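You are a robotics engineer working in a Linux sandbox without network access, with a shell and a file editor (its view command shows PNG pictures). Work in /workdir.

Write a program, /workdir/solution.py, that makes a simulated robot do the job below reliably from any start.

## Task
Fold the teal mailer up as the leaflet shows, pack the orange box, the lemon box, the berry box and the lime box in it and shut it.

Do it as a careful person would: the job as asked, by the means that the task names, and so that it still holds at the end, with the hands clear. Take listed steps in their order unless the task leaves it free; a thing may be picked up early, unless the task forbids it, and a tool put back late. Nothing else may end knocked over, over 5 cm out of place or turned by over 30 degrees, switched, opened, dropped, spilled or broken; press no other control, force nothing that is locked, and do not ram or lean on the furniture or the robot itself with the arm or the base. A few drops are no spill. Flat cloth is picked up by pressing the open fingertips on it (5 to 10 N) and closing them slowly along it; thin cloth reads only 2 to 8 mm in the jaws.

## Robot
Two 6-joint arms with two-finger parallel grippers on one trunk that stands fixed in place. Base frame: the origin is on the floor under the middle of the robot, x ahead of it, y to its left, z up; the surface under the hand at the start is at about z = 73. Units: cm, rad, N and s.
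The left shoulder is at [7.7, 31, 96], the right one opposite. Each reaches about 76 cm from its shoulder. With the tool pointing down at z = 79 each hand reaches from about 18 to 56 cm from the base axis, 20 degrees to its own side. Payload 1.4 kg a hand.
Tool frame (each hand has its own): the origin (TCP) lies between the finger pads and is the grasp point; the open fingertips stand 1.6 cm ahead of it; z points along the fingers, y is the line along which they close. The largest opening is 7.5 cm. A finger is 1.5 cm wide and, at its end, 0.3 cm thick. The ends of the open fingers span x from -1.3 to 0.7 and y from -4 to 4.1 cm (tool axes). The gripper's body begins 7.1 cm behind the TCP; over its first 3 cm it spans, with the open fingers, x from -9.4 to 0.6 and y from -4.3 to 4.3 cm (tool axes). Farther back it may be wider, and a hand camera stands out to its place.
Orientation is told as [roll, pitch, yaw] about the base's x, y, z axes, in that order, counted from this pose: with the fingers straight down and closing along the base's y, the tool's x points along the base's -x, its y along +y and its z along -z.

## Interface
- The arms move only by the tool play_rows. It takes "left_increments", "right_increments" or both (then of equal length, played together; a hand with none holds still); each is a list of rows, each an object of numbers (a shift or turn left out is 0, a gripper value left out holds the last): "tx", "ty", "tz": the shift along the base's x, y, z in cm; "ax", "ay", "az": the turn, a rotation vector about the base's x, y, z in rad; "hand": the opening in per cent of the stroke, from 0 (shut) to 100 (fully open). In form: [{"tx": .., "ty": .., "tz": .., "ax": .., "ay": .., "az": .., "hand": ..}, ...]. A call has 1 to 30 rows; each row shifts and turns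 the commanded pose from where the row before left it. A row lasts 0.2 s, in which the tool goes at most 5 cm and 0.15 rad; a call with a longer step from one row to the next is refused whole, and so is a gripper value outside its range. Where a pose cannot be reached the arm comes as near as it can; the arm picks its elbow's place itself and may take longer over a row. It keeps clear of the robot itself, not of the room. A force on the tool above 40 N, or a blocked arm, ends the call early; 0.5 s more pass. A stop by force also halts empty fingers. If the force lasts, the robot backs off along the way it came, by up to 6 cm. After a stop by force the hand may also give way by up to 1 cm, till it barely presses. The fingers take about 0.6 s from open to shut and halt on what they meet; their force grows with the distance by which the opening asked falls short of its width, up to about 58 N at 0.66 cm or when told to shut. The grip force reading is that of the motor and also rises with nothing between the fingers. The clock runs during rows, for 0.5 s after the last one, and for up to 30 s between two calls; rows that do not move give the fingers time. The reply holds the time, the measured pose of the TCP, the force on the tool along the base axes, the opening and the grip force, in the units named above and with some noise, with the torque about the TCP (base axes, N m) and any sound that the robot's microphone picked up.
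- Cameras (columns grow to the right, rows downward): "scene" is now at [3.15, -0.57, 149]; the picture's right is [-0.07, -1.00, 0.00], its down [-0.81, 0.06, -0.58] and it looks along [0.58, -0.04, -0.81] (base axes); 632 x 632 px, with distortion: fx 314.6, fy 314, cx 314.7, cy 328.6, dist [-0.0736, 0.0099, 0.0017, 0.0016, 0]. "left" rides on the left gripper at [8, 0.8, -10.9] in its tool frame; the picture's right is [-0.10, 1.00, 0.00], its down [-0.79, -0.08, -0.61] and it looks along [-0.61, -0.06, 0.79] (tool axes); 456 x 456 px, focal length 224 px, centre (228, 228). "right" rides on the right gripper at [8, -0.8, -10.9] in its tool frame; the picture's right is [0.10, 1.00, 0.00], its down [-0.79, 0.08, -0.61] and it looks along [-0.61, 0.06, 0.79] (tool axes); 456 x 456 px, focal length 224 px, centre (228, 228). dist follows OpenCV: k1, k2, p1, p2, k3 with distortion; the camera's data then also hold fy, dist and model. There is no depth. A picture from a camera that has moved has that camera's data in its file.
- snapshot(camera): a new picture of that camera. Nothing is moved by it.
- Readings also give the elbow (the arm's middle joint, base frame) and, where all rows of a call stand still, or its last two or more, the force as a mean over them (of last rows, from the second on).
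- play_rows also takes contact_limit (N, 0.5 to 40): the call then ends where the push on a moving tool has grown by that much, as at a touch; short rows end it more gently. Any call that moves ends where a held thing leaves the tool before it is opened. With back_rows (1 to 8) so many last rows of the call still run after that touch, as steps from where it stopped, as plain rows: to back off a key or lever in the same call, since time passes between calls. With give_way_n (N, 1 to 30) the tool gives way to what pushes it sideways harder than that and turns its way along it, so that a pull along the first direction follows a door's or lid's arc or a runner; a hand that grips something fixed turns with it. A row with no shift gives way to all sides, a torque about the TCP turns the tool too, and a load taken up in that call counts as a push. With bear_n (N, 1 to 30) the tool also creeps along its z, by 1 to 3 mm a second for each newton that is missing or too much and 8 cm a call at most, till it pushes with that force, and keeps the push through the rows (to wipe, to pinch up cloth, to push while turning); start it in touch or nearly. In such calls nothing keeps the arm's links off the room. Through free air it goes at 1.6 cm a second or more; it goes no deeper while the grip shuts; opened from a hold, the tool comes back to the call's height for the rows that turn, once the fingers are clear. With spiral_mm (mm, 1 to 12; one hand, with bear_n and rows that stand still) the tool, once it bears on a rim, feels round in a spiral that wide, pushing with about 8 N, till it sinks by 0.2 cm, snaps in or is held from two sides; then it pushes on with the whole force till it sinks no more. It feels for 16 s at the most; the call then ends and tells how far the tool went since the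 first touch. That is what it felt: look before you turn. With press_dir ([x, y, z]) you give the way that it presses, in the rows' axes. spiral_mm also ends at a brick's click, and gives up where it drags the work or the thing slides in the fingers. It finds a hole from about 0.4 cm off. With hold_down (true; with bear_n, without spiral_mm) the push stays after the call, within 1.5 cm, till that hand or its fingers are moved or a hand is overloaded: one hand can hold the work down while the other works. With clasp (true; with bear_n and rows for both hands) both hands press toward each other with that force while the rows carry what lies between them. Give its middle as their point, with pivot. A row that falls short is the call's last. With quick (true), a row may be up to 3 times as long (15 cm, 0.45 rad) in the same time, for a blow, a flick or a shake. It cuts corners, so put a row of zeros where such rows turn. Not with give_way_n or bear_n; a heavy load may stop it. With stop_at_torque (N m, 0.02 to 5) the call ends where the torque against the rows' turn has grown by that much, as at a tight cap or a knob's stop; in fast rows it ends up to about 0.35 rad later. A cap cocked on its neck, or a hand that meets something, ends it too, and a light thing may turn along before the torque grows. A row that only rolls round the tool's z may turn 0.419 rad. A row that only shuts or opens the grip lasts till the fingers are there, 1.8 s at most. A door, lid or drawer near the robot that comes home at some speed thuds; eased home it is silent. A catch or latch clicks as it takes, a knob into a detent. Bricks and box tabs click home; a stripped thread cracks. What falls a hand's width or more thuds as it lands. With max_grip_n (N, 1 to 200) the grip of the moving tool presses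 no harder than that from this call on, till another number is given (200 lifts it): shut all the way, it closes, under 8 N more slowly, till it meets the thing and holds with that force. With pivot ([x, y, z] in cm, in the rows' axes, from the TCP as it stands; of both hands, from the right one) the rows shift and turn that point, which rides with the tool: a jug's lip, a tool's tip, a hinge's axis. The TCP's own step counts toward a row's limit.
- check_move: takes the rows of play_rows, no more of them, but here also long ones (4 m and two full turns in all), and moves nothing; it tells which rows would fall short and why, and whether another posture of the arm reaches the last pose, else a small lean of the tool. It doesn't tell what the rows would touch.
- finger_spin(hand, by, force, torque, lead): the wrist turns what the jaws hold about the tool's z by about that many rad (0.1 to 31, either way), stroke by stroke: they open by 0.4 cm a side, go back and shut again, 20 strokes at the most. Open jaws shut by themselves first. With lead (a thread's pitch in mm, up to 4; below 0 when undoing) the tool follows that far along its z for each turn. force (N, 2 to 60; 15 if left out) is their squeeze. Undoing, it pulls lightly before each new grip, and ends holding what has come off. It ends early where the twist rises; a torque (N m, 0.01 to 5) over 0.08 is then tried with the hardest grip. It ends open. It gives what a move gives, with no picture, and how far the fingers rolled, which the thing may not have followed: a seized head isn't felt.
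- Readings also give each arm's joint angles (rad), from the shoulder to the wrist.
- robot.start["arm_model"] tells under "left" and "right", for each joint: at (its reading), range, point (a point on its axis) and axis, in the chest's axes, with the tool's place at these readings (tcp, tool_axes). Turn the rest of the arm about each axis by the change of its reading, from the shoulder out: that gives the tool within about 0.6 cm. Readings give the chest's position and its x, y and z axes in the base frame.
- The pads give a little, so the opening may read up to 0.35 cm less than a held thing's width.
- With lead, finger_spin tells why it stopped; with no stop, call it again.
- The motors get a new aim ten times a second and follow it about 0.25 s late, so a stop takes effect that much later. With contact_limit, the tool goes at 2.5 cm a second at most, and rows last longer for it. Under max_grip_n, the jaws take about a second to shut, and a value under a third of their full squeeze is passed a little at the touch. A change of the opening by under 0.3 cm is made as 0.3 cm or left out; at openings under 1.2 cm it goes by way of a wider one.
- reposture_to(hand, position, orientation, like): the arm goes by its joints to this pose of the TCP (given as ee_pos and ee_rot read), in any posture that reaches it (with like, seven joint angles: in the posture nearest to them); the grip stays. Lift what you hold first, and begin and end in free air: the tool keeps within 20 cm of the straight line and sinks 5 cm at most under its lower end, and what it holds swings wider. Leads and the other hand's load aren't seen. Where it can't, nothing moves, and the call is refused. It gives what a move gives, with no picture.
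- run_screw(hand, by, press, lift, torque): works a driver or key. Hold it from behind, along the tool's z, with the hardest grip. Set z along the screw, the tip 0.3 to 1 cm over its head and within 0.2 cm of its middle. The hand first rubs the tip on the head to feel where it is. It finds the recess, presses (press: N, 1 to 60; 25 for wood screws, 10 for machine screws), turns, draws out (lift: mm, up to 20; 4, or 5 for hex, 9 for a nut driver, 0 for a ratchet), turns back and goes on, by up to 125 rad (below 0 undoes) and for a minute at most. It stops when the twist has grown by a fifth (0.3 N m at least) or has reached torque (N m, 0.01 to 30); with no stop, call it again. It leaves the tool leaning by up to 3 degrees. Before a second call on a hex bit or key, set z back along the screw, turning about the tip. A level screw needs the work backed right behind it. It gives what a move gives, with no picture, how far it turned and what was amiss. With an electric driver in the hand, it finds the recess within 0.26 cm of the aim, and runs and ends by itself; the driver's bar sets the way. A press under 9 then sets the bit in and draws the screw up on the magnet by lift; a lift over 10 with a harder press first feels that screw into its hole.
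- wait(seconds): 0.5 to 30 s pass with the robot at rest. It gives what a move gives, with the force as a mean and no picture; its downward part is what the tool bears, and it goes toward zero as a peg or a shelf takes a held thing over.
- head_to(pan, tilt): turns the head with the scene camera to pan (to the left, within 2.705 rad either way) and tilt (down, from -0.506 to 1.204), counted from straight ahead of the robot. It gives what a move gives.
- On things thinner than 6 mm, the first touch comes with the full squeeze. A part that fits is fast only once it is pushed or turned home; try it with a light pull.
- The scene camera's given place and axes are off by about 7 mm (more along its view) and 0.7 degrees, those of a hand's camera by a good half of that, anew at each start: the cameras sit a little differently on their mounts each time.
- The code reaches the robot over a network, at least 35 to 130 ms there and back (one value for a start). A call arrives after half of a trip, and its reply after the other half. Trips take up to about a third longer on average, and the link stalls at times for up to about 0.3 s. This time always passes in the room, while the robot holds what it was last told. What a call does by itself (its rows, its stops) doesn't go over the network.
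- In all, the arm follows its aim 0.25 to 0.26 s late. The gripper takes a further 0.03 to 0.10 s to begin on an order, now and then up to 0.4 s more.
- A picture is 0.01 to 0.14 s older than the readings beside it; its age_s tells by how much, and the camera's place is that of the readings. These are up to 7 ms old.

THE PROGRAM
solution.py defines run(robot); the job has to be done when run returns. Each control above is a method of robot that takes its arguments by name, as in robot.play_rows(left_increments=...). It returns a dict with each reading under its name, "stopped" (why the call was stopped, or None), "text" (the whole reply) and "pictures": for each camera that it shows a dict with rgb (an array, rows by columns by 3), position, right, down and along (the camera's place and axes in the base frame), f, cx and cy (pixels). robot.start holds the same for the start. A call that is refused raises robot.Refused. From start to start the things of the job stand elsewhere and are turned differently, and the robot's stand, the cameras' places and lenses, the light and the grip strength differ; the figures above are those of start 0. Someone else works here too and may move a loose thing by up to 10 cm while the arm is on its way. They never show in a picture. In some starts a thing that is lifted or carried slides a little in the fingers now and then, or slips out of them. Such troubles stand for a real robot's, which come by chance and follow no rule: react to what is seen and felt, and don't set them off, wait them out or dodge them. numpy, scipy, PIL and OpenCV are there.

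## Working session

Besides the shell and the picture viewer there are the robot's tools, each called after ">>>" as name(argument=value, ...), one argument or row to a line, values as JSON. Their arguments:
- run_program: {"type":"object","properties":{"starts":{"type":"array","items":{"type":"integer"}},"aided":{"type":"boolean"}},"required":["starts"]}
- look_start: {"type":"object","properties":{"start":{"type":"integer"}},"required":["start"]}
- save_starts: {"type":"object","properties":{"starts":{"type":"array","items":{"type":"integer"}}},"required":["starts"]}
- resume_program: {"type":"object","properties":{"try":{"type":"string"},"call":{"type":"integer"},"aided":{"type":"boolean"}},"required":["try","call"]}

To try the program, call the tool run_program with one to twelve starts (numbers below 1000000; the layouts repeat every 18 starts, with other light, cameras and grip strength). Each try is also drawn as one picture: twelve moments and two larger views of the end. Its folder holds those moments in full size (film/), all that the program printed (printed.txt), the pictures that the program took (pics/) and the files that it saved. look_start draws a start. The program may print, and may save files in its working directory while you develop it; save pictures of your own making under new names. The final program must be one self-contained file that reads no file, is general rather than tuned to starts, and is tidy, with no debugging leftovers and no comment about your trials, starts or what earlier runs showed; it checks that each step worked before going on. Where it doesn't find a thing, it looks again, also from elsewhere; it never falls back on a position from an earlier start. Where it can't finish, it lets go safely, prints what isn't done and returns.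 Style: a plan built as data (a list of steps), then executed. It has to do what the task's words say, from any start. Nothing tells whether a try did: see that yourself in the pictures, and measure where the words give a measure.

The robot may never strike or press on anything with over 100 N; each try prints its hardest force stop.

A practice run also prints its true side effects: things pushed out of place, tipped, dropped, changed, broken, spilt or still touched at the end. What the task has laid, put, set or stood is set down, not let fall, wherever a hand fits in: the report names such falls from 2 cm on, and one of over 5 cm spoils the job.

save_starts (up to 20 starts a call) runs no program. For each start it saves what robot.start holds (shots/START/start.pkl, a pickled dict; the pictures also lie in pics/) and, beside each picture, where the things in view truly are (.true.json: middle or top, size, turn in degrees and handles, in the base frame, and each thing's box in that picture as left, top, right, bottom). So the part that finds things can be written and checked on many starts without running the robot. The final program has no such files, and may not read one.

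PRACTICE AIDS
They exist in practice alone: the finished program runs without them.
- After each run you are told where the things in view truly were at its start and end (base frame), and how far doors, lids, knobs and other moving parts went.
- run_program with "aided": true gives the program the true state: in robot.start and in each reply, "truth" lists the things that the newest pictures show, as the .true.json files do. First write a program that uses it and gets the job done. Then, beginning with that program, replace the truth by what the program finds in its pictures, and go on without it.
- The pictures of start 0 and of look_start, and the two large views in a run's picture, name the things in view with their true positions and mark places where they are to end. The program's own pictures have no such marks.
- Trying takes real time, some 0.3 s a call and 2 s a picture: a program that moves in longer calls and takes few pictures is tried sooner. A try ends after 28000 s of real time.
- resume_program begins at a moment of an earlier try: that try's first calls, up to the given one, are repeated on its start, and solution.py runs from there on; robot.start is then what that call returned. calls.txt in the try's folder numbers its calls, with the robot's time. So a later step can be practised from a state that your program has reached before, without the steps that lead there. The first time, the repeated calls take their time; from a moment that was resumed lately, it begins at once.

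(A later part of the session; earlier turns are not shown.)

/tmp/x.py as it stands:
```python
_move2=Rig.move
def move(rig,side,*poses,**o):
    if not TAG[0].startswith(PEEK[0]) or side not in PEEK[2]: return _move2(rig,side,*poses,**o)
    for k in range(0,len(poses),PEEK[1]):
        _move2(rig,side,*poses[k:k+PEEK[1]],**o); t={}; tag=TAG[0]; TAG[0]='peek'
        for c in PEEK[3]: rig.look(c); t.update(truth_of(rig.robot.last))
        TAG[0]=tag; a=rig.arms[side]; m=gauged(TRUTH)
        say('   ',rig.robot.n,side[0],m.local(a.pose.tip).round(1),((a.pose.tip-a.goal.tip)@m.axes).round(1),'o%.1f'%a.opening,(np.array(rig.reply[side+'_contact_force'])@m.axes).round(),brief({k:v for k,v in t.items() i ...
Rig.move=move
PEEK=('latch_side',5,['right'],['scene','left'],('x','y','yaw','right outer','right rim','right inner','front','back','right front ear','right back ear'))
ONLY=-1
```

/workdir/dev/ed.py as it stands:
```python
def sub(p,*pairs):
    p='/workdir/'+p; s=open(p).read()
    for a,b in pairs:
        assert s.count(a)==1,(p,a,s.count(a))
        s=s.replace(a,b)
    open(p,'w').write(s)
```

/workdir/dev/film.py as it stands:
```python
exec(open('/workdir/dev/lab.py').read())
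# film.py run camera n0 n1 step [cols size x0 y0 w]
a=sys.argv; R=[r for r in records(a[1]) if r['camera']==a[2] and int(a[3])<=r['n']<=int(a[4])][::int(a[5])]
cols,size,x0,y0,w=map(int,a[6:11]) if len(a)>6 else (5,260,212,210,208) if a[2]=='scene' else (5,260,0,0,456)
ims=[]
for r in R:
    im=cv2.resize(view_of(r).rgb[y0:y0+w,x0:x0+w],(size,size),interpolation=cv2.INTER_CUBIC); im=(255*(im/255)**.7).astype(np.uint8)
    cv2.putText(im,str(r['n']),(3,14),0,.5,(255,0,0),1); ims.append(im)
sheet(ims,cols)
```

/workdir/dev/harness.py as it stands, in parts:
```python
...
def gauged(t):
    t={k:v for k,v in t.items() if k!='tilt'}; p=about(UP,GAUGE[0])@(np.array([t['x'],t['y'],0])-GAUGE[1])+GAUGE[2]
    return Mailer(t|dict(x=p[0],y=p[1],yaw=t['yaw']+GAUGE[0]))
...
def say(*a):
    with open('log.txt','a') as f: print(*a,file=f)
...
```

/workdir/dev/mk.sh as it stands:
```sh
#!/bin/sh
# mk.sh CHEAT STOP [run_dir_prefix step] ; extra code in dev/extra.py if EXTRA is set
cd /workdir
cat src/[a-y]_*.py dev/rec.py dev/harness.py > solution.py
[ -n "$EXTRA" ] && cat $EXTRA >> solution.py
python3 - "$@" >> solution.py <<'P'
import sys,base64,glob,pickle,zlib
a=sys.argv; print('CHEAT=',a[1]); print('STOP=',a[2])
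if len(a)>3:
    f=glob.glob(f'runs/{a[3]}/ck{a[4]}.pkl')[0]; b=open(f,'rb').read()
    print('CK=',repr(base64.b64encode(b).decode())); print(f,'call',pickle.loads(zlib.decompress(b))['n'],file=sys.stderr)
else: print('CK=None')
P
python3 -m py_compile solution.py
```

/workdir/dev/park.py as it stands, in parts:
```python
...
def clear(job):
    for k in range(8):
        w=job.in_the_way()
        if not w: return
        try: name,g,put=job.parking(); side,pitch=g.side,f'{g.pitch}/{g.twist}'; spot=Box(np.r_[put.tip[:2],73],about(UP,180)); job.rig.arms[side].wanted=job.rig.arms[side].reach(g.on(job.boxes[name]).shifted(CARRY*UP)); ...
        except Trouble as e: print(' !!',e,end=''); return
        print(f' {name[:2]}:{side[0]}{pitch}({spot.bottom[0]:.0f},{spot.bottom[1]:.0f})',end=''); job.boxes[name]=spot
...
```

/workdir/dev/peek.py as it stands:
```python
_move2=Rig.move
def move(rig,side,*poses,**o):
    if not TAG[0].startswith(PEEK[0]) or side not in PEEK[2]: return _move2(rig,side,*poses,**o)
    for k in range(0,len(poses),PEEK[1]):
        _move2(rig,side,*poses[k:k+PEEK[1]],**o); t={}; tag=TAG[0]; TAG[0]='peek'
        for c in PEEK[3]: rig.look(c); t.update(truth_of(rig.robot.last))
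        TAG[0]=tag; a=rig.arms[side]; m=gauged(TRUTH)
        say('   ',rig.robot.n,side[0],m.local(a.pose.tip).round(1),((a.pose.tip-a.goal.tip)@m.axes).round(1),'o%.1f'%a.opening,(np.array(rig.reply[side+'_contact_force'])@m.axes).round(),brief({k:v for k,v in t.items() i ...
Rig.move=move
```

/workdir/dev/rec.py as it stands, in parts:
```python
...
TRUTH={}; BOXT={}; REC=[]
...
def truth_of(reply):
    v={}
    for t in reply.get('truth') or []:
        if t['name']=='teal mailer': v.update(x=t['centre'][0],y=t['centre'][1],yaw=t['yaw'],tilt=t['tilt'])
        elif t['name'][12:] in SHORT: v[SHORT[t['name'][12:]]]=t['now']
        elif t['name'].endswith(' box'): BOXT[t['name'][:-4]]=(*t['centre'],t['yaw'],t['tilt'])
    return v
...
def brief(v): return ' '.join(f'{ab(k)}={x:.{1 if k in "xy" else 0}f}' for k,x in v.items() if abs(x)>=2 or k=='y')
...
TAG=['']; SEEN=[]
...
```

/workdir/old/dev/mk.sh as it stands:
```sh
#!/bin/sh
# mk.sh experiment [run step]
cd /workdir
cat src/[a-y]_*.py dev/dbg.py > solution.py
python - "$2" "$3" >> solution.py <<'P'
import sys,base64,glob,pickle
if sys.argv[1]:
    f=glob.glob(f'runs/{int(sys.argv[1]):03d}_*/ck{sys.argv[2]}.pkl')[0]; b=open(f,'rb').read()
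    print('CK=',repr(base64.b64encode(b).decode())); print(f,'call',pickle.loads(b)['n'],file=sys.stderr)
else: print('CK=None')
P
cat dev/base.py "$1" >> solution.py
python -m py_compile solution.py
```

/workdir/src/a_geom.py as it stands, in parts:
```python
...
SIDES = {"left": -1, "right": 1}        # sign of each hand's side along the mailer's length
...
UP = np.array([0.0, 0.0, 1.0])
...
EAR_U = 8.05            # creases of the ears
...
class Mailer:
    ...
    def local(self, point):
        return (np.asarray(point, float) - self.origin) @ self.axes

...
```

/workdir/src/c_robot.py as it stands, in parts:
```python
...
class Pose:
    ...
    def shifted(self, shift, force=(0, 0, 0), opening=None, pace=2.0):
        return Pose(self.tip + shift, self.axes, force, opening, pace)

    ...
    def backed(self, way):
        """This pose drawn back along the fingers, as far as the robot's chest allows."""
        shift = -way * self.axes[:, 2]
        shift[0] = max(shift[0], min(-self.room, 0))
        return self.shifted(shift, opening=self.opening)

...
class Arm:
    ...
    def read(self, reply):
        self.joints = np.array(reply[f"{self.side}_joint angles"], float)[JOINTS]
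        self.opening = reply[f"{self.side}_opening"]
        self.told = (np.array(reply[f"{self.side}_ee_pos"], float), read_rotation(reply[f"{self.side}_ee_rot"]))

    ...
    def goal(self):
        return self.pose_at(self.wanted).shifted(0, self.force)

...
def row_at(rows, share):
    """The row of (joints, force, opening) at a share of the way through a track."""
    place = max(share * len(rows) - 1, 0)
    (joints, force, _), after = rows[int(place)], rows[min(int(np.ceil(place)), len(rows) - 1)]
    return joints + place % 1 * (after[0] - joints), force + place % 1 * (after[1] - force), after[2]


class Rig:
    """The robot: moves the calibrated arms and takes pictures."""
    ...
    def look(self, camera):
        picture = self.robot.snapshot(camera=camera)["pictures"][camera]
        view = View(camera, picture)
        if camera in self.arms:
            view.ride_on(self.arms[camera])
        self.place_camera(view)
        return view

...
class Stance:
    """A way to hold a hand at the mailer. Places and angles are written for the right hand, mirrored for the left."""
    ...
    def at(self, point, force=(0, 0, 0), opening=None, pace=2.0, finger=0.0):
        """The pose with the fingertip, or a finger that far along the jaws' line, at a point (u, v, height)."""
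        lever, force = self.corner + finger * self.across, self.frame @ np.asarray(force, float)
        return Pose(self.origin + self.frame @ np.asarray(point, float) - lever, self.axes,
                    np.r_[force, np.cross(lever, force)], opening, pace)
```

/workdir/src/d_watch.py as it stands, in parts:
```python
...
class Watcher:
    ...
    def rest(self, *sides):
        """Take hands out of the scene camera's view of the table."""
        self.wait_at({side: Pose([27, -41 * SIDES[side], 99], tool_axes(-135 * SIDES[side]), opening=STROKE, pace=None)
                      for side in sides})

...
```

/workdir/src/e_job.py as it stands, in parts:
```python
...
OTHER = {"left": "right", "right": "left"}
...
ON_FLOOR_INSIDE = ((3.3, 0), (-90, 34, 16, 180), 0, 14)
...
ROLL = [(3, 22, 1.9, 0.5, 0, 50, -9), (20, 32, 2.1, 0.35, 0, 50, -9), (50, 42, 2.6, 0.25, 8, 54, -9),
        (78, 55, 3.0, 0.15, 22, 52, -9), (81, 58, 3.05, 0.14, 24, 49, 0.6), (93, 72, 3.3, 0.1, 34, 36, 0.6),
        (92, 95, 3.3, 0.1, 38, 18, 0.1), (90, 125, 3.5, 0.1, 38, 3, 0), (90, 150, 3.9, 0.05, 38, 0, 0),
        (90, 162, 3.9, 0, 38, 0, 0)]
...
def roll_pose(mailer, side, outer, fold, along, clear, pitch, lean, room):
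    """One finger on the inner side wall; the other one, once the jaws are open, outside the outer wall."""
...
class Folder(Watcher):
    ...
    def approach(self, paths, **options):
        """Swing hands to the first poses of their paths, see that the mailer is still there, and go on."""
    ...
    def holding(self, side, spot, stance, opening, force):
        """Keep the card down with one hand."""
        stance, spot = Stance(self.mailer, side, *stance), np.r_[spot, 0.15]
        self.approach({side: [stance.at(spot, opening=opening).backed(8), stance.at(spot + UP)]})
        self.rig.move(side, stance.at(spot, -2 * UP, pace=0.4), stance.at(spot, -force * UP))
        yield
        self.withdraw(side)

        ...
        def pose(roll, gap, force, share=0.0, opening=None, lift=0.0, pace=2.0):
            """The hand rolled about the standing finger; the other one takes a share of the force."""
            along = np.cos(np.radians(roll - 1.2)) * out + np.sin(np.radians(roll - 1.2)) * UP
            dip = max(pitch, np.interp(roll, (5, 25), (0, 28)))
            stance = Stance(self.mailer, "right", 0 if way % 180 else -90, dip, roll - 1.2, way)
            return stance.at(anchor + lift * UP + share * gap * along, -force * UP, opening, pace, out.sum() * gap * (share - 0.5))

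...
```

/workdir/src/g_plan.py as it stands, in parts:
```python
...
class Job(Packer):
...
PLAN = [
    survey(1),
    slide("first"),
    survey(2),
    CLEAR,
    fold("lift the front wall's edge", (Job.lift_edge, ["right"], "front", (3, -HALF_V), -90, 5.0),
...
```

```bash
cd /workdir && cat runs/118_start2/log.txt | cut -c1-220; grep -n "latch_side" runs/118_start2/log.txt; python3 dev/film.py 118_start2 left 360 440 1 6 230 60 60 330
```

```text
== 13 c312
[c312 t663] lift_edge right inner
  o7.49 z-0.57 a0  o5.89 z-0.52 a-1  o5.88 z-0.76 a6  o5.81 z-0.58 a12  o5.49 z-0.60 a19  o7.47 z0.16 a7     -> front=80 back=83 tuck=2 lfe=94 lbe=91 lw=4 rfe=91 rbe=84 rr=4 ri=5 x=42.1 y=1.6 yaw=-89 ERR lw+4
[c330 t691] right_walls
     -> front=93 back=84 lbe=87 rfe=93 ERR lw+4
[c357 t740] latch_side right
    368 r [18.4 -1.1  0. ] [ 1.3  0.1 -0.3] o0.0 [ 8.  2. -1.] x=41.4 y=1.9 yaw=-89 ri=7 front=87 back=85
    371 r [15.1 -1.1  3.6] [0.1 0.1 0.1] o0.0 [ 1.  3. -2.] x=41.4 y=1.9 yaw=-89 ri=17 rr=10 front=87 back=85 ro=21 rfe=90 rbe=81
    374 r [11.9 -0.7  7.3] [-0.1  0.   0.3] o0.0 [ 0.  2. -0.] x=41.4 y=1.9 yaw=-89 ri=14 rr=7 front=87 back=83 ro=57 rfe=90
    377 r [ 7.5 -0.7  8.3] [-0.  -0.1  0.5] o0.0 [ 0.  3. -0.] x=41.4 y=1.9 yaw=-89 ri=13 rr=6 front=87 back=82 ro=88 rfe=90
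    380 r [ 7.9 -0.8  6.7] [-0.1 -0.2  0.3] o3.5 [1. 2. 2.] x=41.4 y=1.9 yaw=-89 ri=16 rr=10 ro=90 rfe=90 front=87 back=82 rbe=90
    383 r [ 7.  -0.8  5.5] [-0.  -0.1  0.5] o5.5 [-0.  2. -1.] x=41.4 y=1.9 yaw=-89 rr=35 ri=23 rfe=90 ro=90 front=87 rbe=90 back=82
    386 r [ 6.4 -0.7  5.3] [-0.2 -0.   0.5] o4.3 [ 1. -2.  1.] x=41.4 y=1.9 yaw=-89 rr=56 ri=23 rfe=90 ro=90 front=87 rbe=90 back=82
    389 r [ 6.5 -0.7  3.9] [-0.3 -0.   0.3] o3.6 [ 0. -1.  1.] x=41.4 y=1.9 yaw=-89 rr=85 ri=26 rfe=90 ro=90 front=87 rbe=90 back=82
    392 r [ 6.9 -0.3  2.9] [-0.3  0.4  0.7] o2.4 [ 2. -1.  2.] x=41.4 y=1.9 yaw=-89 rr=92 ri=48 ro=90 rfe=90 rbe=90 front=87 back=84
    395 r [ 7.4 -0.1  2.5] [-0.2  0.6  0.8] o1.8 [-1.  0.  2.] x=41.4 y=1.9 yaw=-89 rr=95 ri=61 ro=90 rfe=90 rbe=90 front=87 back=84
    398 r [ 7.5 -0.3  3.2] [-0.6 -0.1  0. ] o1.6 [-1. -1. -3.] x=41.4 y=1.9 yaw=-89 rr=93 ri=61 rfe=89 ro=89 rbe=89 front=87 back=85
    401 r [ 7.7 -0.2  3.2] [-0.4 -0.1  0.1] o1.1 [ 0.  2. -0.] x=41.4 y=1.9 yaw=-89 rr=92 ri=73 rfe=90 ro=89 rbe=89 front=87 back=85
    404 r [ 7.7 -0.2  3.3] [-0.4 -0.   0.2] o1.1 [-0.  0. -1.] x=41.4 y=1.9 yaw=-89 rr=92 ri=73 rfe=90 ro=89 rbe=89 front=87 back=85
    407 r [ 7.8 -0.6  2. ] [-0.3 -0.4 -0.5] o1.3 [ 0. -1. 18.] x=41.4 y=1.9 yaw=-89 rr=92 ri=73 ro=89 rfe=89 rbe=89 front=87 back=85
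    410 r [ 7.5 -0.6  3. ] [-0.5 -0.4 -0.1] o1.6 [-0. -1. -3.] x=41.4 y=1.8 yaw=-89 rr=88 rfe=89 ri=68 ro=89 rbe=89 front=87 back=85
    413 r [ 7.6 -0.5  3.1] [-0.4 -0.4 -0. ] o1.1 [-0.  0. -0.] x=41.4 y=1.8 yaw=-89 rr=92 rfe=89 ri=74 ro=89 rbe=89 front=87 back=85
    416 r [ 7.6 -0.5  3.2] [-0.4 -0.4  0. ] o1.1 [-1.  1. -0.] x=41.4 y=1.8 yaw=-89 rr=92 rfe=89 ri=74 ro=89 rbe=89 front=87 back=85
    419 r [ 8.  -1.1  1.7] [-0.  -1.  -0.8] o1.2 [ 1. -1. 22.] x=41.4 y=1.8 yaw=-89 rfe=89 rr=89 ri=78 ro=89 rbe=89 front=87 back=85
    422 r [ 7.5 -0.7  2.9] [-0.5 -0.5 -0.2] o1.7 [ 1. -1. -1.] x=41.5 y=1.8 yaw=-89 rr=83 rfe=89 ri=72 ro=88 rbe=89 front=84 back=85
    425 r [ 7.6 -0.6  3.1] [-0.4 -0.3 -0.1] o1.1 [-0.  0. -0.] x=41.5 y=1.8 yaw=-89 rr=88 rfe=90 ri=79 ro=90 rbe=89 front=84 back=85
    428 r [ 7.7 -0.5  3.1] [-0.3 -0.3 -0.1] o1.1 [-0.  2. -0.] x=41.5 y=1.8 yaw=-89 rr=88 rfe=90 ri=79 ro=90 rbe=89 front=84 back=85
    432 r [ 7.9 -2.2 -0. ] [-0.  -1.8 -2.6] o0.6 [-1.  3. 14.] x=41.6 y=1.7 yaw=-89 rfe=90 ro=90 ri=107 rr=73 rbe=89 front=80 back=84
    435 r [ 7.2 -5.   8.1] [-0.2 -0.5  0. ] o2.5 [-2.  3. -1.] x=41.4 y=1.2 yaw=-89 front=80 back=83 rfe=86 ri=58 rr=52 ro=52
     -> front=81 back=78 tuck=5 lfe=90 lbe=89 rfe=88 ro=49 rr=55 ri=55 x=43.2 y=0.9 yaw=-93 ERR tuck+4 lw+4 rbe+4
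FAILED 13 could not roll the right side over and latch it
6:[c357 t740] latch_side right
```

View /tmp/g.png

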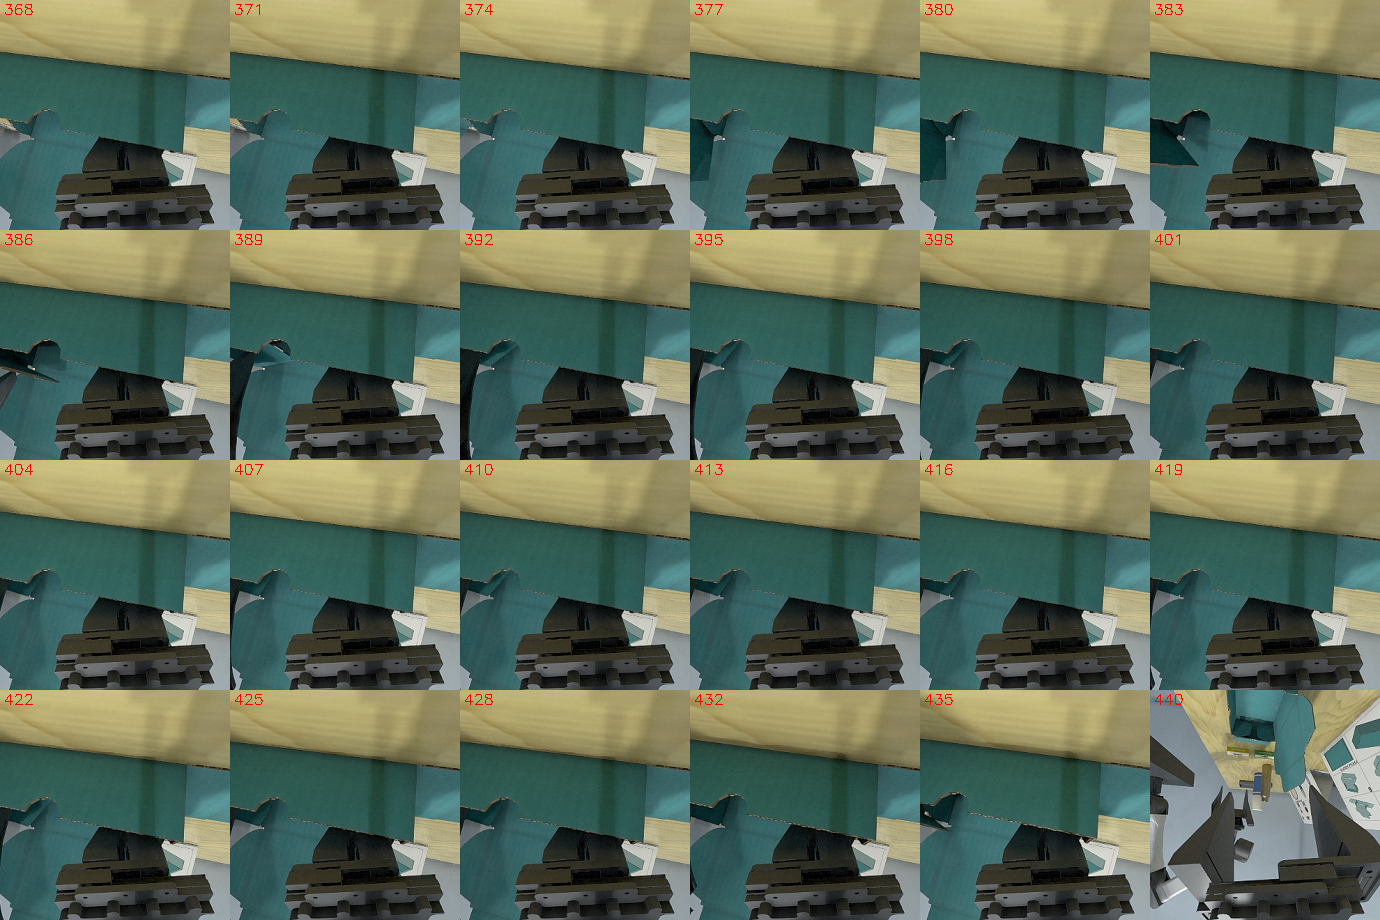

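```bash
cd /workdir && grep -l "click" runs/*/log.txt runs/*/printed.txt 2>/dev/null | tr '\n' ' '; for f in $(grep -l "click" runs/*/log.txt | head -30); do echo "## $f"; grep -B3 -A1 click $f | cut -c1-190 | head -12; done 2>/dev/null | head -120
```

```text
runs/091_start0/log.txt runs/092_start0/log.txt runs/097_start6/log.txt runs/104_start2/log.txt runs/117_start1/log.txt runs/117_start4/log.txt runs/058_start5/printed.txt runs/061_start5/printed.txt ## runs/091_start0/log.txt
    385 r [ 7.7 -0.1  2.1] [0.2 0.4 0.3] o1.8 [-1.  1.  2.] ri=70 ro=90 rr=91
    388 r [8.2 0.  2.3] [0.1 0.3 0.2] o0.6 [-0.  3. -4.] ri=108 ro=90 rr=73
    391 r [ 8.  -0.2  2. ] [ 0.  0. -0.] o0.6 [-1.  2.  7.] ri=104 ro=90 rr=77
     heard 392 click
    394 r [ 8.  -0.9  0.5] [ 0.  -0.6 -1.1] o0.6 [-2.  2. 12.] ro=90 ri=90 rr=91
## runs/092_start0/log.txt
[c423 t681] lift_edge left inner
  o7.48 z-0.30 a1  o6.78 z-0.37 a1  o6.49 z-0.48 a9  o6.40 z-0.44 a16  o5.06 z-0.61 a26  o7.48 z0.30 a12     -> front=94 back=90 lid=-2 tuck=2 lfe=84 lbe=90 lr=7 li=7 rfe=99 rbe=96 ro=86 rr=
[c440 t709] latch_side left
     heard 464 click
     -> back=93 lid=-4 tuck=4 lfe=88 lo=85 lr=88 li=88 lw=1 rfe=101 rbe=94 x=42.8 ERR front+6 lid-5 tuck+4 lo-5 lr-6 rbe+5 rr-7
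## runs/097_start6/log.txt
[c400 t736] lift_edge right inner
  o7.48 z-0.43 a9  o6.64 z-0.41 a9  o6.60 z-0.61 a18  o6.28 z-0.48 a28  o5.92 z-0.54 a34  o7.52 z-0.02 a16     -> lid=-3 tuck=3 lbe=89 rfe=91 rbe=86 rr=10 ri=10 ERR lfe+4 rr+8 ri-7
[c418 t766] latch_side right
     heard 441 click
     -> front=94 back=90 lfe=92 rfe=89 rbe=84 ro=89 rr=89 ri=89 rw=-3 ERR lfe+6
--
[c484 t878] lift_edge left inner
  o7.48 z-0.43 a9  o6.80 z-0.46 a9  o6.72 z-0.62 a17  o6.16 z-0.56 a27  o5.48 z-0.68 a33  o7.48 z0.21 a15     -> lfe=79 lbe=87 lr=7 li=7 lw=-3 rw=-2 ERR lfe-8 lr+6 li-8
[c500 t906] latch_side left
     heard 523 click
     -> front=90 lid=-1 lfe=91 lbe=92 lo=84 lr=87 li=87 lw=-1 ERR lo-6 lr-7
## runs/104_start2/log.txt
    383 r [7.9 0.2 3.2] [-0.1  0.2  0.3] o1.6 [-1. -0. -1.] rr=79 ri=100 ro=90 front=83 back=83
    385 r [7.9 0.2 3.2] [-0.1  0.2  0.4] o0.6 [-1.  1.  0.] rr=80 ri=100 ro=90 front=83 back=83
     STOP 386 stopped in row 8 (right hand): the arm was blocked; the comm ([39.78, -6.2, 74.63], [0.5, 0.7, 2.5], 0.62)
     heard 386 click
     !! c386 a move was cut short: stopped in row 8 (right hand): the arm 
## runs/117_start1/log.txt
[c624 t1218] right_walls
     -> front=88 back=85 lfe=72 lbe=85 rbe=78 rw=3 ERR rfe-8 rbe-6 rr+6 ri-8
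[c654 t1271] latch_side right
     heard 674 click
     !! c674 a pose was out of reach out of reach, approached as far as the arm can: row 4 (row 4: the arm would meet the robot's body; short by 1.5 cm and 0.052 rad)
## runs/117_start4/log.txt
[c333 t691] right_walls
     -> front=85 back=85 lfe=94 lw=-3 ERR rr+6 ri-5
[c363 t742] latch_side right
     heard 390 click
     -> front=94 back=90 lid=-3 tuck=4 lbe=82 lw=-0 rbe=88 ro=87 rr=59 ri=59 ERR rr-31 ri-31
```

```bash
cd /workdir && ls runs/118_start2/*.pkl; grep -n "squeeze" runs/091_start0/solution.py runs/097_start6/solution.py | cut -c1-220; sed -n 383,392p runs/117_start4/calls.txt; grep -h -A3 "latch_side" runs/117_start{3,4,10,12}/log.txt | cut -c1-230
```

```text
runs/118_start2/ck13.pkl
runs/118_start2/ckc312.pkl
runs/118_start2/ckc330.pkl
runs/118_start2/ckc357.pkl
runs/118_start2/rec.pkl
runs/118_start2/see.pkl
runs/091_start0/solution.py:1326:        """Roll a side wall up and over the ears, squeeze it flat and press its tabs into the floor."""
runs/091_start0/solution.py:1336:            squeeze = Pose(mailer.place([EAR_U * SIDES[side], v, height]), rig.arms[side].goal.axes)
runs/091_start0/solution.py:1338:                rig.move(side, *[squeeze.shifted(-sink * UP, -down * UP, opening=0)] * 6, max_grip_n=grip)
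runs/091_start0/solution.py:1339:            rig.move(side, squeeze, *[squeeze.shifted(0, opening=2.5)] * 3, squeeze.backed(7))
runs/097_start6/solution.py:1373:        """Roll a side wall up and over the ears, squeeze it flat and press its tabs into the floor."""
runs/097_start6/solution.py:1383:            squeeze = Pose(mailer.place([EAR_U * SIDES[side], v, height]), rig.arms[side].goal.axes)
runs/097_start6/solution.py:1384:            rig.move(side, *[squeeze.shifted(0, 3 * UP, opening=0)] * 6, max_grip_n=22)
runs/097_start6/solution.py:1388:                    rig.move(side, *[squeeze.shifted(-sink * UP, -down * UP, opening=0)] * 6, max_grip_n=6)
runs/097_start6/solution.py:1389:            rig.move(side, *[squeeze.shifted(-UP, opening=2.5)] * 3, squeeze, squeeze.backed(7))
383 781.5 s play_rows
384 783.2 s play_rows
385 784.9 s play_rows
386 787.1 s play_rows
387 789.8 s play_rows
388 791.3 s play_rows
389 793.9 s play_rows
390 796.1 s play_rows
391 798.8 s play_rows
392 801.4 s play_rows
[c388 t793] latch_side right
     -> front=77 tuck=-4 lbe=85 lo=1 lw=-4 rfe=81 rbe=86 ro=52 rr=51 ri=51 rw=-2 x=43.5 y=-2.0 ERR tuck-5 lw-4 rfe-5 rr+22 ri-21
[c423 t862] slide upright
     -> back=85 tuck=-2 lbe=77 rfe=79 rbe=78 x=42.8 y=2.0 yaw=-86 ERR lbe-5 lw-4 rfe-6 rr+21 ri-22
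--
[c466 t935] latch_side right
     STOP 482 stopped in row 8 (right hand): the arm was blocked; the comm ([41.75, -3.28, 76.61], [-0.1, -0.2, 1.0], 4.94)
     !! c482 a move was cut short: stopped in row 8 (right hand): the arm 
     -> front=78 lfe=91 lbe=78 lo=3 rbe=77 ro=49 rr=48 ri=48 rw=1 y=3.3 yaw=-90 ERR lw-6 rfe-5 rr+31 ri-24 x+0.3
--
[c519 t1033] latch_side right
     -> front=83 back=85 lfe=84 lo=1 lr=-0 lw=3 rfe=77 rbe=78 ro=49 rr=46 ri=46 rw=-7 x=43.6 yaw=-99 ERR lid-4 rfe-9 rbe-8 rr+28 ri-26 rw-9 x+0.5 yaw-1.6
[c549 t1096] slide upright
     !! c550 a pose was out of reach out of reach, approached as far as the arm can: row 3 (row 3: joint 4 at its end (1 is at the shoulder); short by 2.5 cm and 0.087 rad)
--
[c597 t1176] latch_side right
     -> lid=-5 lfe=87 lbe=85 lo=5 lw=-5 ro=48 rr=46 ri=46 x=38.8 y=1.4 yaw=-100 ERR lw-5 rbe-5 rr+31 ri-27
FAILED 13 could not roll the right side over and latch it
--
[c363 t742] latch_side right
     heard 390 click
     -> front=94 back=90 lid=-3 tuck=4 lbe=82 lw=-0 rbe=88 ro=87 rr=59 ri=59 ERR rr-31 ri-31
[c397 t808] right_walls
--
[c424 t857] latch_side right
     -> front=92 lw=-2 ro=86 rr=88 ri=88 ERR 
== 14 c453
[c453 t914] lift_edge left inner
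--
[c502 t1004] latch_side left
     -> front=86 back=92 lid=-2 tuck=-1 lo=50 lr=56 li=56 ERR lfe-5 lbe-5 lr+25 li-23
[c540 t1073] park
     !! c540 there is no room for the boxes 
--
[c464 t927] latch_side right
     -> front=80 lid=1 tuck=3 lbe=92 rfe=88 ro=52 rr=53 ri=53 x=42.5 ERR rr+24 ri-22
[c501 t999] slide upright
     -> tuck=1 rbe=84 x=42.5 y=-5.5 yaw=-86 ERR rr+23 ri-23
--
[c544 t1071] latch_side right
     STOP 567 stopped in row 8 (right hand): the arm was blocked; the comm ([40.07, -12.38, 75.85], [-0.4, 1.0, 1.1], 4.25)
     !! c567 a move was cut short: stopped in row 8 (right hand): the arm 
     -> front=81 back=83 lfe=94 ro=52 rr=45 ri=45 x=41.9 y=-4.8 yaw=-91 ERR rr+35 ri-30
--
[c604 t1180] latch_side right
     -> front=64 back=84 tuck=-7 lbe=88 lw=6 rfe=84 rbe=79 ro=48 rr=25 ri=25 rw=-10 x=43.9 y=-3.3 yaw=-100 ERR tuck-8 lw+6 rfe+7 rbe-8 rr+12 rw-11 x+1.2 yaw-3.9
[c634 t1243] slide upright
     !! c635 a pose was out of reach out of reach, approached as far as the arm can: row 3 (row 3: joint 4 at its end (1 is at the shoulder); short by 1.1 cm and 0.035 rad)
--
[c680 t1315] latch_side right
     -> front=87 tuck=1 lbe=90 ro=51 rr=31 ri=31 rw=0 ERR rfe-14 rbe-5 rr+17 ri-11
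FAILED 13 could not roll the right side over and latch it
--
[c494 t1010] latch_side right
     -> front=84 lfe=93 lw=-1 rfe=84 rbe=81 ro=52 rr=49 ri=49 x=42.4 ERR lfe+5 rr-10 ri+11
[c530 t1082] right_walls
     -> front=88 back=88 rfe=82 ERR lfe+5 rfe-4 rbe-6 rr-10 ri+11
[c560 t1135] latch_side right
     -> front=68 back=86 tuck=-2 lfe=85 lbe=89 lo=-0 lr=2 lw=4 rfe=92 ro=48 rr=77 ri=78 rw=3 x=39.6 y=-2.4 ERR lid-4 lbe+19 lw+5 rfe+6 rbe-4 rr+44 ri+15 x+1.3
[c594 t1200] slide upright
     -> lfe=88 lbe=91 lr=5 li=2 rfe=94 rbe=84 x=39.6 y=-2.5 yaw=-94 ERR lid-4 lbe+21 lw+4 rfe+7 rr+45 ri+15 x+1.3
--
[c780 t1468] latch_side right
     !! c798 a pose was out of reach out of reach, approached as far as the arm can: row 4 (row 4: the arm would meet the robot's body; short by 0.9 cm and 0.035 rad)
     -> front=78 back=85 lfe=61 rfe=88 ro=42 rr=44 ri=44 rw=-8 x=39.1 y=-3.1 yaw=-84 ERR tuck+8 lr+6 rfe+6 rr+12 ri-11 rw-8 yaw-1.1
[c805 t1510] slide upright
--
[c848 t1582] latch_side right
     STOP 867 stopped in row 3 (right hand): the arm was blocked; the comm ([39.36, -9.05, 75.39], [1.7, 0.0, 0.3], 4.79)
     !! c867 a move was cut short: stopped in row 3 (right hand): the arm 
     -> front=89 tuck=7 lw=-5 ro=50 rr=46 ri=46 rw=-0 x=41.3 yaw=-94 ERR lw-5 rbe-5 rr+19 ri-18
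```

```bash
cd /workdir && (cat dev/peek.py; echo "PEEK=('latch_side',2,['right'],['scene'],('right outer','right rim','right inner','front','back'))"; echo "ONLY=-1") > /tmp/x.py
EXTRA=/tmp/x.py sh dev/mk.sh 0 14 117_start3 13; grep "== 13" runs/117_start3/log.txt
```

```text
== 13 c340runs/117_start3/ck13.pkl call 340
```

>>> resume_program(
  try="117_start3",
  call=340,
  aided=true,
)

```text
start 3: the program crashed; ended at 899 s after 177 calls; force stops 1, the hardest at 40 N; side effects: none; picture: runs/119_start3/film.png
truly, at the start (base frame, cm): teal mailer middle [43.3, -1.9, 73.1], turned -56.0 degrees; orange box middle [56.4, 30.6, 73.9], turned -11.0 degrees; teal mailer inside top [43.6, -1.6, 73.2], turned -56.0 degrees; lemon box middle [47.3, -26.7, 73.9], turned -168.0 degrees; berry box middle [69.2, 22.3, 73.9], turned 143.0 degrees; lime box middle [60.8, -21.5, 73.9], turned -82.0 degrees; teal mailer left inner wall middle [34.2, 11.5, 73.1], turned to -0.0 degrees (shut 90.0, open 0.0); teal mailer left wall top middle [35.7, 9.3, 73.1], turned to -0.0 degrees (shut 90.0, open 0.0); teal mailer left outer wall middle [37.2, 7.1, 73.1], turned to -0.0 degrees (shut 90.0, open 0.0); teal mailer left back ear middle [43.6, 10.6, 73.1], turned to 0.0 degrees (shut 90.0, open 0.0); teal mailer left front ear middle [31.6, 2.5, 73.1], turned to -0.0 degrees (shut 90.0, open 0.0); teal mailer left lid wing middle [50.4, 14.1, 73.1], turned to 0.0 degrees (shut 90.0, open 0.0); teal mailer front wall middle [37.2, -6.0, 73.1], turned to 0.0 degrees (shut 90.0, open 0.0); teal mailer back wall middle [49.4, 2.3, 73.1], turned to -0.0 degrees (shut 90.0, open 0.0); teal mailer lid middle [55.4, 6.4, 73.1], turned to -0.0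 degrees (shut 90.0, open 0.0); teal mailer right front ear middle [43.0, -14.3, 73.1], turned to -0.0 degrees (shut 90.0, open 0.0)
truly, at the end (base frame, cm): teal mailer middle [44.1, 2.7, 73.1], turned -103.0 degrees; orange box middle [56.4, 30.6, 73.9], turned -11.0 degrees; teal mailer inside top [44.5, 2.6, 73.2], turned -103.0 degrees; lemon box middle [47.3, -26.7, 73.9], turned -168.0 degrees; berry box middle [38.5, 30.1, 73.9], turned -179.0 degrees; lime box middle [39.3, -31.5, 73.9], turned 1.0 degrees; cracked liner middle [54.5, -44.0, 81.7], turned 90.0 degrees; teal mailer left lid wing middle [51.3, 10.6, 83.0], turned to 0.1 degrees (shut 90.0, open 0.0); flask cup middle [52.5, -60.0, 89.6], turned -90.0 degrees; teal mailer left inner wall middle [47.6, 18.5, 73.1], turned to 0.3 degrees (shut 90.0, open 0.0); teal mailer left front ear middle [43.0, 11.3, 75.5], turned to 87.2 degrees (shut 90.0, open 0.0); teal mailer left wall top middle [47.0, 15.9, 73.1], turned to -0.4 degrees (shut 90.0, open 0.0); teal mailer tuck flap middle [49.5, 1.5, 89.8], turned to 0.2 degrees (shut 90.0, open 0.0); teal mailer left outer wall middle [46.4, 13.2, 73.1], turned to 0.1 degrees (shut 90.0, open 0.0); teal mailer right lid wing middle [47.2, -7.5, 83.0], turned to 0.9 degrees (shut 90.0, open 0.0); flask casing middle [52.5, -60.0, 80.5], turned -90.0 degrees
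truly, parts that move: teal mailer left inner wall turns from 90 (shut) to 0 (open) degrees: -0 at the start, -0 to 1 on the way, 0.3 at the end; teal mailer left wall top turns from 90 (shut) to 0 (open) degrees: -0 at the start, -0.6 to 0.6 on the way, -0.4 at the end; teal mailer left outer wall turns from 90 (shut) to 0 (open) degrees: -0 at the start, -1.8 to 0.3 on the way, 0.1 at the end; teal mailer left back ear turns from 90 (shut) to 0 (open) degrees: 0 at the start, -8.4 to 139.9 on the way, 81.6 at the end; teal mailer left front ear turns from 90 (shut) to 0 (open) degrees: -0 at the start, -22.1 to 149.1 on the way, 87.2 at the end; teal mailer left lid wing turns from 90 (shut) to 0 (open) degrees: 0 at the start, -0.1 to 0.2 on the way, 0.1 at the end; teal mailer front wall turns from 90 (shut) to 0 (open) degrees: 0 at the start, 0 to 146.9 on the way, 88 at the end; teal mailer back wall turns from 90 (shut) to 0 (open) degrees: -0 at the start, -0.1 to 144.6 on the way, 87.9 at the end
lift the right side's edge: a move was cut short: stopped in row 4 (right hand): the held thing left the tool; the commanded pose is now the measured one
FAILED 13 could not roll the right side over and latch it
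Traceback (most recent call last):
  File "solution.py", line 1949, in run
    job.rest(*SIDES)
    ~~~~~~~~^^^^^^^^
  File "solution.py", line 1018, in rest
    self.wait_at({side: Pose([27, -41 * SIDES[side], 99], tool_axes(-135 * SIDES[side]), opening=STROKE, pace=None)
    ~~~~~~~~~~~~^^^^^^^^^^^^^^^^^^^^^^^^^^^^^^^^^^^^^^^^^^^^^^^^^^^^^^^^^^^^^^^^^^^^^^^^^^^^^^^^^^^^^^^^^^^^^^^^^^^
  File "solution.py", line 1014, in wait_at
    self.rig.move_both(poses, max_grip_n=FREE_GRIP)
    ~~~~~~~~~~~~~~~~~~^^^^^^^^^^^^^^^^^^^^^^^^^^^^^
  File "solution.py", line 849, in move_both
    self.play({side: self.arms[side].track(poses) for side, poses in paths.items()}, **options)
    ~~~~~~~~~^^^^^^^^^^^^^^^^^^^^^^^^^^^^^^^^^^^^^^^^^^^^^^^^^^^^^^^^^^^^^^^^^^^^^^^^^^^^^^^^^^
  File "solution.py", line 835, in play
    raise Trouble("a pose was out of reach")
<run_path>.Trouble: a pose was out of reach
```

```bash
cd /workdir && cat runs/119_start3/log.txt | cut -c1-160
```

```text
== 13 c341
[c341 t706] lift_edge right inner
  o7.46 z-0.34 a0  o6.88 z-0.37 a0  o6.82 z-0.51 a8  o6.07 z-0.44 a15     !! c352 a move was cut short: stopped in row 4 (right hand): the hel 
     -> front=82 back=86 lid=-4 lfe=93 lbe=86 lw=-2 rfe=87 rbe=91 rr=3 ri=2 rw=-5 x=42.4 y=2.3 yaw=-89 ERR lfe+5 lbe+4 rw-5
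[c359 t730] lift_edge right inner
  o7.49 z-0.31 a6  o6.92 z-0.36 a6  o6.85 z-0.50 a15  o6.54 z-0.49 a23  o5.98 z-0.43 a32  o7.46 z0.31 a15     -> lbe=84 rfe=85 rbe=88 rr=8 ri=7 ERR lfe+5 rr+6 r
[c377 t760] right_walls
     -> front=88 back=88 rw=-3 ERR lfe+6 rr+6 ri-8
[c405 t809] latch_side right
    417 r [17.2 -1.1  0.1] [ 0.2 -0.2 -0.2] o0.0 [ 2.  2. -1.] ri=16 front=88 back=85
    419 r [15.7 -1.2  1.9] [ 0.2 -0.4 -0. ] o0.0 [ 1.  2. -1.] ri=24 rr=7 front=88 back=85 ro=8
    421 r [15.2 -1.3  2.9] [ 0.  -0.4 -0.1] o0.0 [ 0. -0. -1.] ri=26 rr=8 front=88 ro=13 back=85
    423 r [15.  -1.2  3.5] [ 0.1 -0.4 -0. ] o0.0 [ 0.  1. -2.] ri=26 rr=8 front=88 ro=16 back=85
    425 r [14.3 -1.2  4.8] [ 0.3 -0.4 -0.3] o0.0 [ 1.  2. -1.] ri=25 rr=8 front=88 back=85 ro=28
    427 r [12.9 -1.   6.2] [ 0.2 -0.4 -0.3] o0.0 [2. 1. 0.] ri=24 rr=7 front=88 ro=43 back=85
    429 r [12.  -0.9  6.8] [ 0.1 -0.3 -0.2] o0.0 [ 1.  3. -1.] ri=24 rr=7 front=88 ro=51 back=85
    431 r [10.4 -0.7  7.5] [ 0.2 -0.2 -0.2] o0.0 [1. 2. 0.] ri=24 rr=7 front=87 ro=65 back=85
    433 r [ 8.5 -0.8  7.6] [ 0.2 -0.3 -0.4] o0.0 [-0.  1. -1.] ri=23 rr=7 front=87 ro=80 back=85
    435 r [ 7.6 -0.8  7.6] [ 0.2 -0.4 -0.3] o0.0 [ 1.  3. -2.] ri=22 rr=6 ro=88 front=87 back=85
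    437 r [ 8.1 -0.8  6.4] [ 0.1 -0.3  0. ] o3.5 [1. 1. 3.] rr=7 ri=25 ro=90 front=87 back=85
    439 r [ 7.7 -0.8  5.9] [ 0.2 -0.3 -0. ] o4.4 [-0.  2. -1.] rr=15 ri=36 ro=90 front=87 back=85
    441 r [ 7.4 -0.7  5.2] [ 0.2 -0.2 -0.1] o5.2 [1. 1. 1.] rr=27 ri=43 ro=90 front=87 back=85
    443 r [ 7.2 -0.6  4.9] [ 0.3 -0.1 -0.1] o5.5 [1. 1. 0.] rr=34 ri=43 ro=90 front=87 back=85
    445 r [ 7.1 -0.6  4.8] [ 0.3 -0.1 -0.2] o4.9 [ 1. -0. -2.] rr=42 ri=44 ro=90 front=87 back=85
    447 r [ 6.9 -0.5  4.7] [ 0.3 -0.  -0.1] o4.6 [ 1. -1.  0.] rr=49 ri=44 ro=90 front=87 back=85
    449 r [ 6.8 -0.5  4.8] [ 0.2 -0.   0. ] o4.3 [ 3. -1.  1.] rr=51 ri=44 ro=90 front=87 back=85
    451 r [ 6.7 -0.5  4.2] [ 0.1  0.  -0.1] o4.0 [ 1. -2.  2.] rr=62 ri=45 ro=90 front=87 back=85
    453 r [ 6.8 -0.5  3.8] [ 0.2  0.1 -0.1] o3.6 [ 1. -2.  1.] rr=75 ri=45 ro=88 front=87 back=85
    455 r [ 6.9 -0.4  3.5] [ 0.2  0.1 -0.1] o3.6 [ 2. -1.  2.] rr=82 ri=45 ro=88 front=87 back=85
    457 r [ 7.1 -0.4  2.9] [ 0.3  0.1 -0.1] o3.2 [ 1. -1.  1.] ri=47 rr=91 ro=88 front=87 back=85
    459 r [ 7.3 -0.5  2.4] [ 0.2  0.  -0. ] o2.9 [ 2. -2.  2.] ri=49 rr=98 ro=89 front=87 back=85
    461 r [ 7.3 -0.4  2.2] [0.1 0.1 0. ] o2.5 [ 1. -1.  1.] ri=51 ro=89 rr=99 front=87 back=86
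    463 r [ 7.4 -0.2  2.1] [0.1 0.3 0.1] o2.3 [ 2. -1.  2.] ri=52 ro=90 rr=101 front=87 back=86
    465 r [ 7.7 -0.2  2. ] [0.2 0.3 0.2] o1.8 [-1. -1.  4.] ri=58 ro=90 rr=102 front=87 back=86
    467 r [ 7.7 -0.3  1.9] [0.2 0.3 0.1] o1.8 [-2. -0.  6.] ri=58 ro=90 rr=102 front=87 back=86
    470 r [ 7.8 -0.4  2.4] [ 0.2 -0.1 -0.2] o1.6 [-1.  1. -0.] ri=85 ro=89 rr=79 front=87 back=86
    472 r [ 7.8 -0.5  2.4] [ 0.2 -0.1 -0.2] o1.6 [-0.  1. -1.] ri=85 ro=89 rr=79 front=87 back=86
    474 r [ 7.9 -0.6  2.3] [ 0.3 -0.2 -0.2] o1.1 [-1.  1.  0.] ri=93 ro=90 rr=78 front=87 back=86
    476 r [ 7.9 -0.6  2.3] [ 0.3 -0.2 -0.2] o1.1 [-1.  0.  0.] ri=93 ro=90 rr=78 front=87 back=86
    478 r [ 7.9 -0.6  2.3] [ 0.4 -0.3 -0.3] o1.1 [-1.  2.  0.] ri=93 ro=90 rr=78 front=87 back=86
    480 r [ 7.9 -0.6  2.3] [ 0.4 -0.3 -0.3] o1.1 [-1.  0. -0.] ri=93 ro=90 rr=78 front=87 back=86
    482 r [ 8.3 -1.3  0. ] [ 0.7 -1.4 -1.9] o0.6 [ 0. -2. 16.] ro=90 ri=104 rr=76 front=87 back=85
    484 r [ 8.3 -1.3  0. ] [ 0.7 -1.4 -1.9] o0.6 [-0.  1. 16.] ro=90 ri=102 rr=78 front=87 back=85
    486 r [ 8.3 -1.3  0. ] [ 0.7 -1.4 -1.9] o0.6 [ 0.  0. 15.] ro=90 ri=102 rr=79 front=87 back=85
    488 r [ 8.1 -0.4  2. ] [ 0.6 -0.4 -0.5] o1.6 [ 1.  0. -1.] ri=98 ro=90 rr=81 front=87 back=85
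    490 r [ 8.1 -0.4  2. ] [ 0.6 -0.4 -0.5] o1.6 [-0. -0. -1.] ri=98 ro=89 rr=81 front=87 back=85
    492 r [ 8.1 -0.3  2.1] [ 0.6 -0.4 -0.5] o0.6 [0. 0. 0.] ri=99 ro=90 rr=81 front=87 back=85
    494 r [ 8.1 -0.3  2.1] [ 0.6 -0.4 -0.5] o0.6 [-0. -0.  1.] ri=99 ro=90 rr=81 front=87 back=85
    496 r [ 8.1 -0.3  2.1] [ 0.6 -0.4 -0.5] o0.6 [ 1. -0.  1.] ri=99 ro=90 rr=81 front=87 back=85
    498 r [ 8.1 -0.3  2.1] [ 0.6 -0.4 -0.5] o0.6 [ 1. -0.  0.] ri=99 ro=90 rr=81 front=87 back=85
     heard 499 click
    500 r [ 8.4 -1.4 -0.2] [ 0.9 -1.6 -2.1] o0.6 [-1.  2. 18.] ri=84 ro=90 rr=96 front=88 back=87
    502 r [ 8.4 -1.4 -0.2] [ 0.9 -1.6 -2.1] o0.6 [-2.  2. 18.] ri=84 ro=90 rr=96 front=88 back=87
    504 r [ 8.4 -1.4 -0.2] [ 0.9 -1.6 -2.1] o0.6 [-2.  2. 18.] ri=84 ro=90 rr=96 front=88 back=88
    506 r [ 8.5 -0.1  0.6] [ 1.  -0.3 -0.3] o2.5 [ 1. -1.  1.] ro=90 ri=84 rr=95 front=88 back=88
    508 r [ 8.3 -0.   1.6] [ 0.8 -0.2 -0.4] o2.5 [ 0.  2. -3.] ro=90 ri=84 rr=95 front=88 back=88
    510 r [ 7.9 -4.2  7.3] [ 0.4 -0.1 -0.1] o2.5 [-0.  3. -0.] rr=95 front=88 back=88 ri=84 ro=90
     -> back=90 tuck=-1 lfe=84 lbe=79 lo=2 li=-3 rbe=86 ro=84 rr=56 ri=56 rw=-1 x=44.1 yaw=-102 ERR rfe-4 ro-6 rr-38 ri-29
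FAILED 13 could not roll the right side over and latch it
```

```bash
cd /workdir && cat > dev/peek3.py <<'P'
# PEEK=(tag prefix, rows per chunk, cameras, keys); only while PON[0]
_play=Rig.play; PON=[True]
def play(rig,tracks,holding=False,**o):
    if not PON[0] or not TAG[0].startswith(PEEK[0]): return _play(rig,tracks,holding,**o)
    count=max(map(len,tracks.values())); full={h:[row_at(r,(k+1)/count) for k in range(count)] for h,r in tracks.items()}
    for k in range(0,count,PEEK[1]):
        _play(rig,{h:r[k:k+PEEK[1]] for h,r in full.items()},holding,**o); peek(rig,*tracks)
def peek(rig,*sides):
    t={}; tag=TAG[0]; TAG[0]='peek'
    for c in PEEK[2]: rig.look(c); t.update(truth_of(rig.robot.last))
    TAG[0]=tag; m=gauged(TRUTH); f=lambda v,p=1:','.join(f'{x:.{p}f}' for x in v)
    say('  ',rig.robot.n,*[f"{h[0]} {f(m.local(a.pose.tip))} e{f((a.pose.tip-a.goal.tip)@m.axes)} o{a.opening:.1f} F{f(np.array(rig.reply[h+'_contact_force'])@m.axes,0)}" for h,a in rig.arms.items() if h in sides],brief({k:t[k] for k in PEEK[3] if k in t}))
Rig.play=play
P
python3 - <<'P'
exec(open('/workdir/dev/ed.py').read())
sub('dev/harness.py',("    job.rest(*SIDES)\n    print('c'","    try: job.rest(*SIDES)\n    except Trouble: t=robot.last['text']; print('REST',t[t.find('out of reach'):][:300])\n    print('c'"))
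P
cat > /tmp/e.py <<'P'
def latch_side(self, side):
    rig, mailer = self.rig, self.mailer; PON[0]=False
    low, keys = Stance(mailer, side, -90, 0, 50, 180), ROLL[:-1]
    with self.holding(OTHER[side], *ON_FLOOR_INSIDE):
        self.approach({side: [low.at([21.5, -1, 6], opening=0), low.at([20.5, -1, 1])]}, max_grip_n=10)
        rig.move(side, low.at([20, -1, 0.3], -0.5 * UP, pace=0.4), low.at([17, -1, 0.3], -0.5 * UP, pace=0.6))
        for first, last in zip(keys, keys[1:]):
            between = [last] if first[-1] < 0 <= last[-1] else np.linspace(first, last, 6)[1:]
            rig.move(side, *(roll_pose(mailer, side, *key) for key in between))
        peek(rig,side); PON[0]=True
        stance=Stance(mailer,side,-90,38)
        clicks = rig.clicks
        rig.move(side, *[stance.at([EAR_U,-1,2.2],opening=0,pace=0.3)] * 6, max_grip_n=20)
        for grip, down in ((8, 12), (10, 16), (12, 21)):
            if rig.clicks == clicks:
                rig.move(side, *[stance.at([EAR_U,-1,2.2],opening=0)] * 3, max_grip_n=grip)
                rig.move(side, stance.at([EAR_U,-1,2.2], -down * UP, pace=0.15), *[stance.at([EAR_U,-1,2.2], -down * UP)] * 4)
        squeeze=stance.at([EAR_U,-1,2.2])
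        rig.move(side, *[squeeze.shifted(-UP, opening=2.5)] * 3, squeeze, squeeze.backed(7))
    self.touching.clear()
Job.latch_side=latch_side; PLAN[13]=PLAN[13]._replace(action=(latch_side,'right'))
PEEK=('latch_side',7,['scene'],('x','y','yaw','right outer','right rim','right inner','front','back')); ONLY=1
P
cat dev/peek3.py /tmp/e.py > /tmp/x.py; EXTRA=/tmp/x.py sh dev/mk.sh 0 14 118_start2 c357
```

```text
runs/118_start2/ckc357.pkl call 357
```

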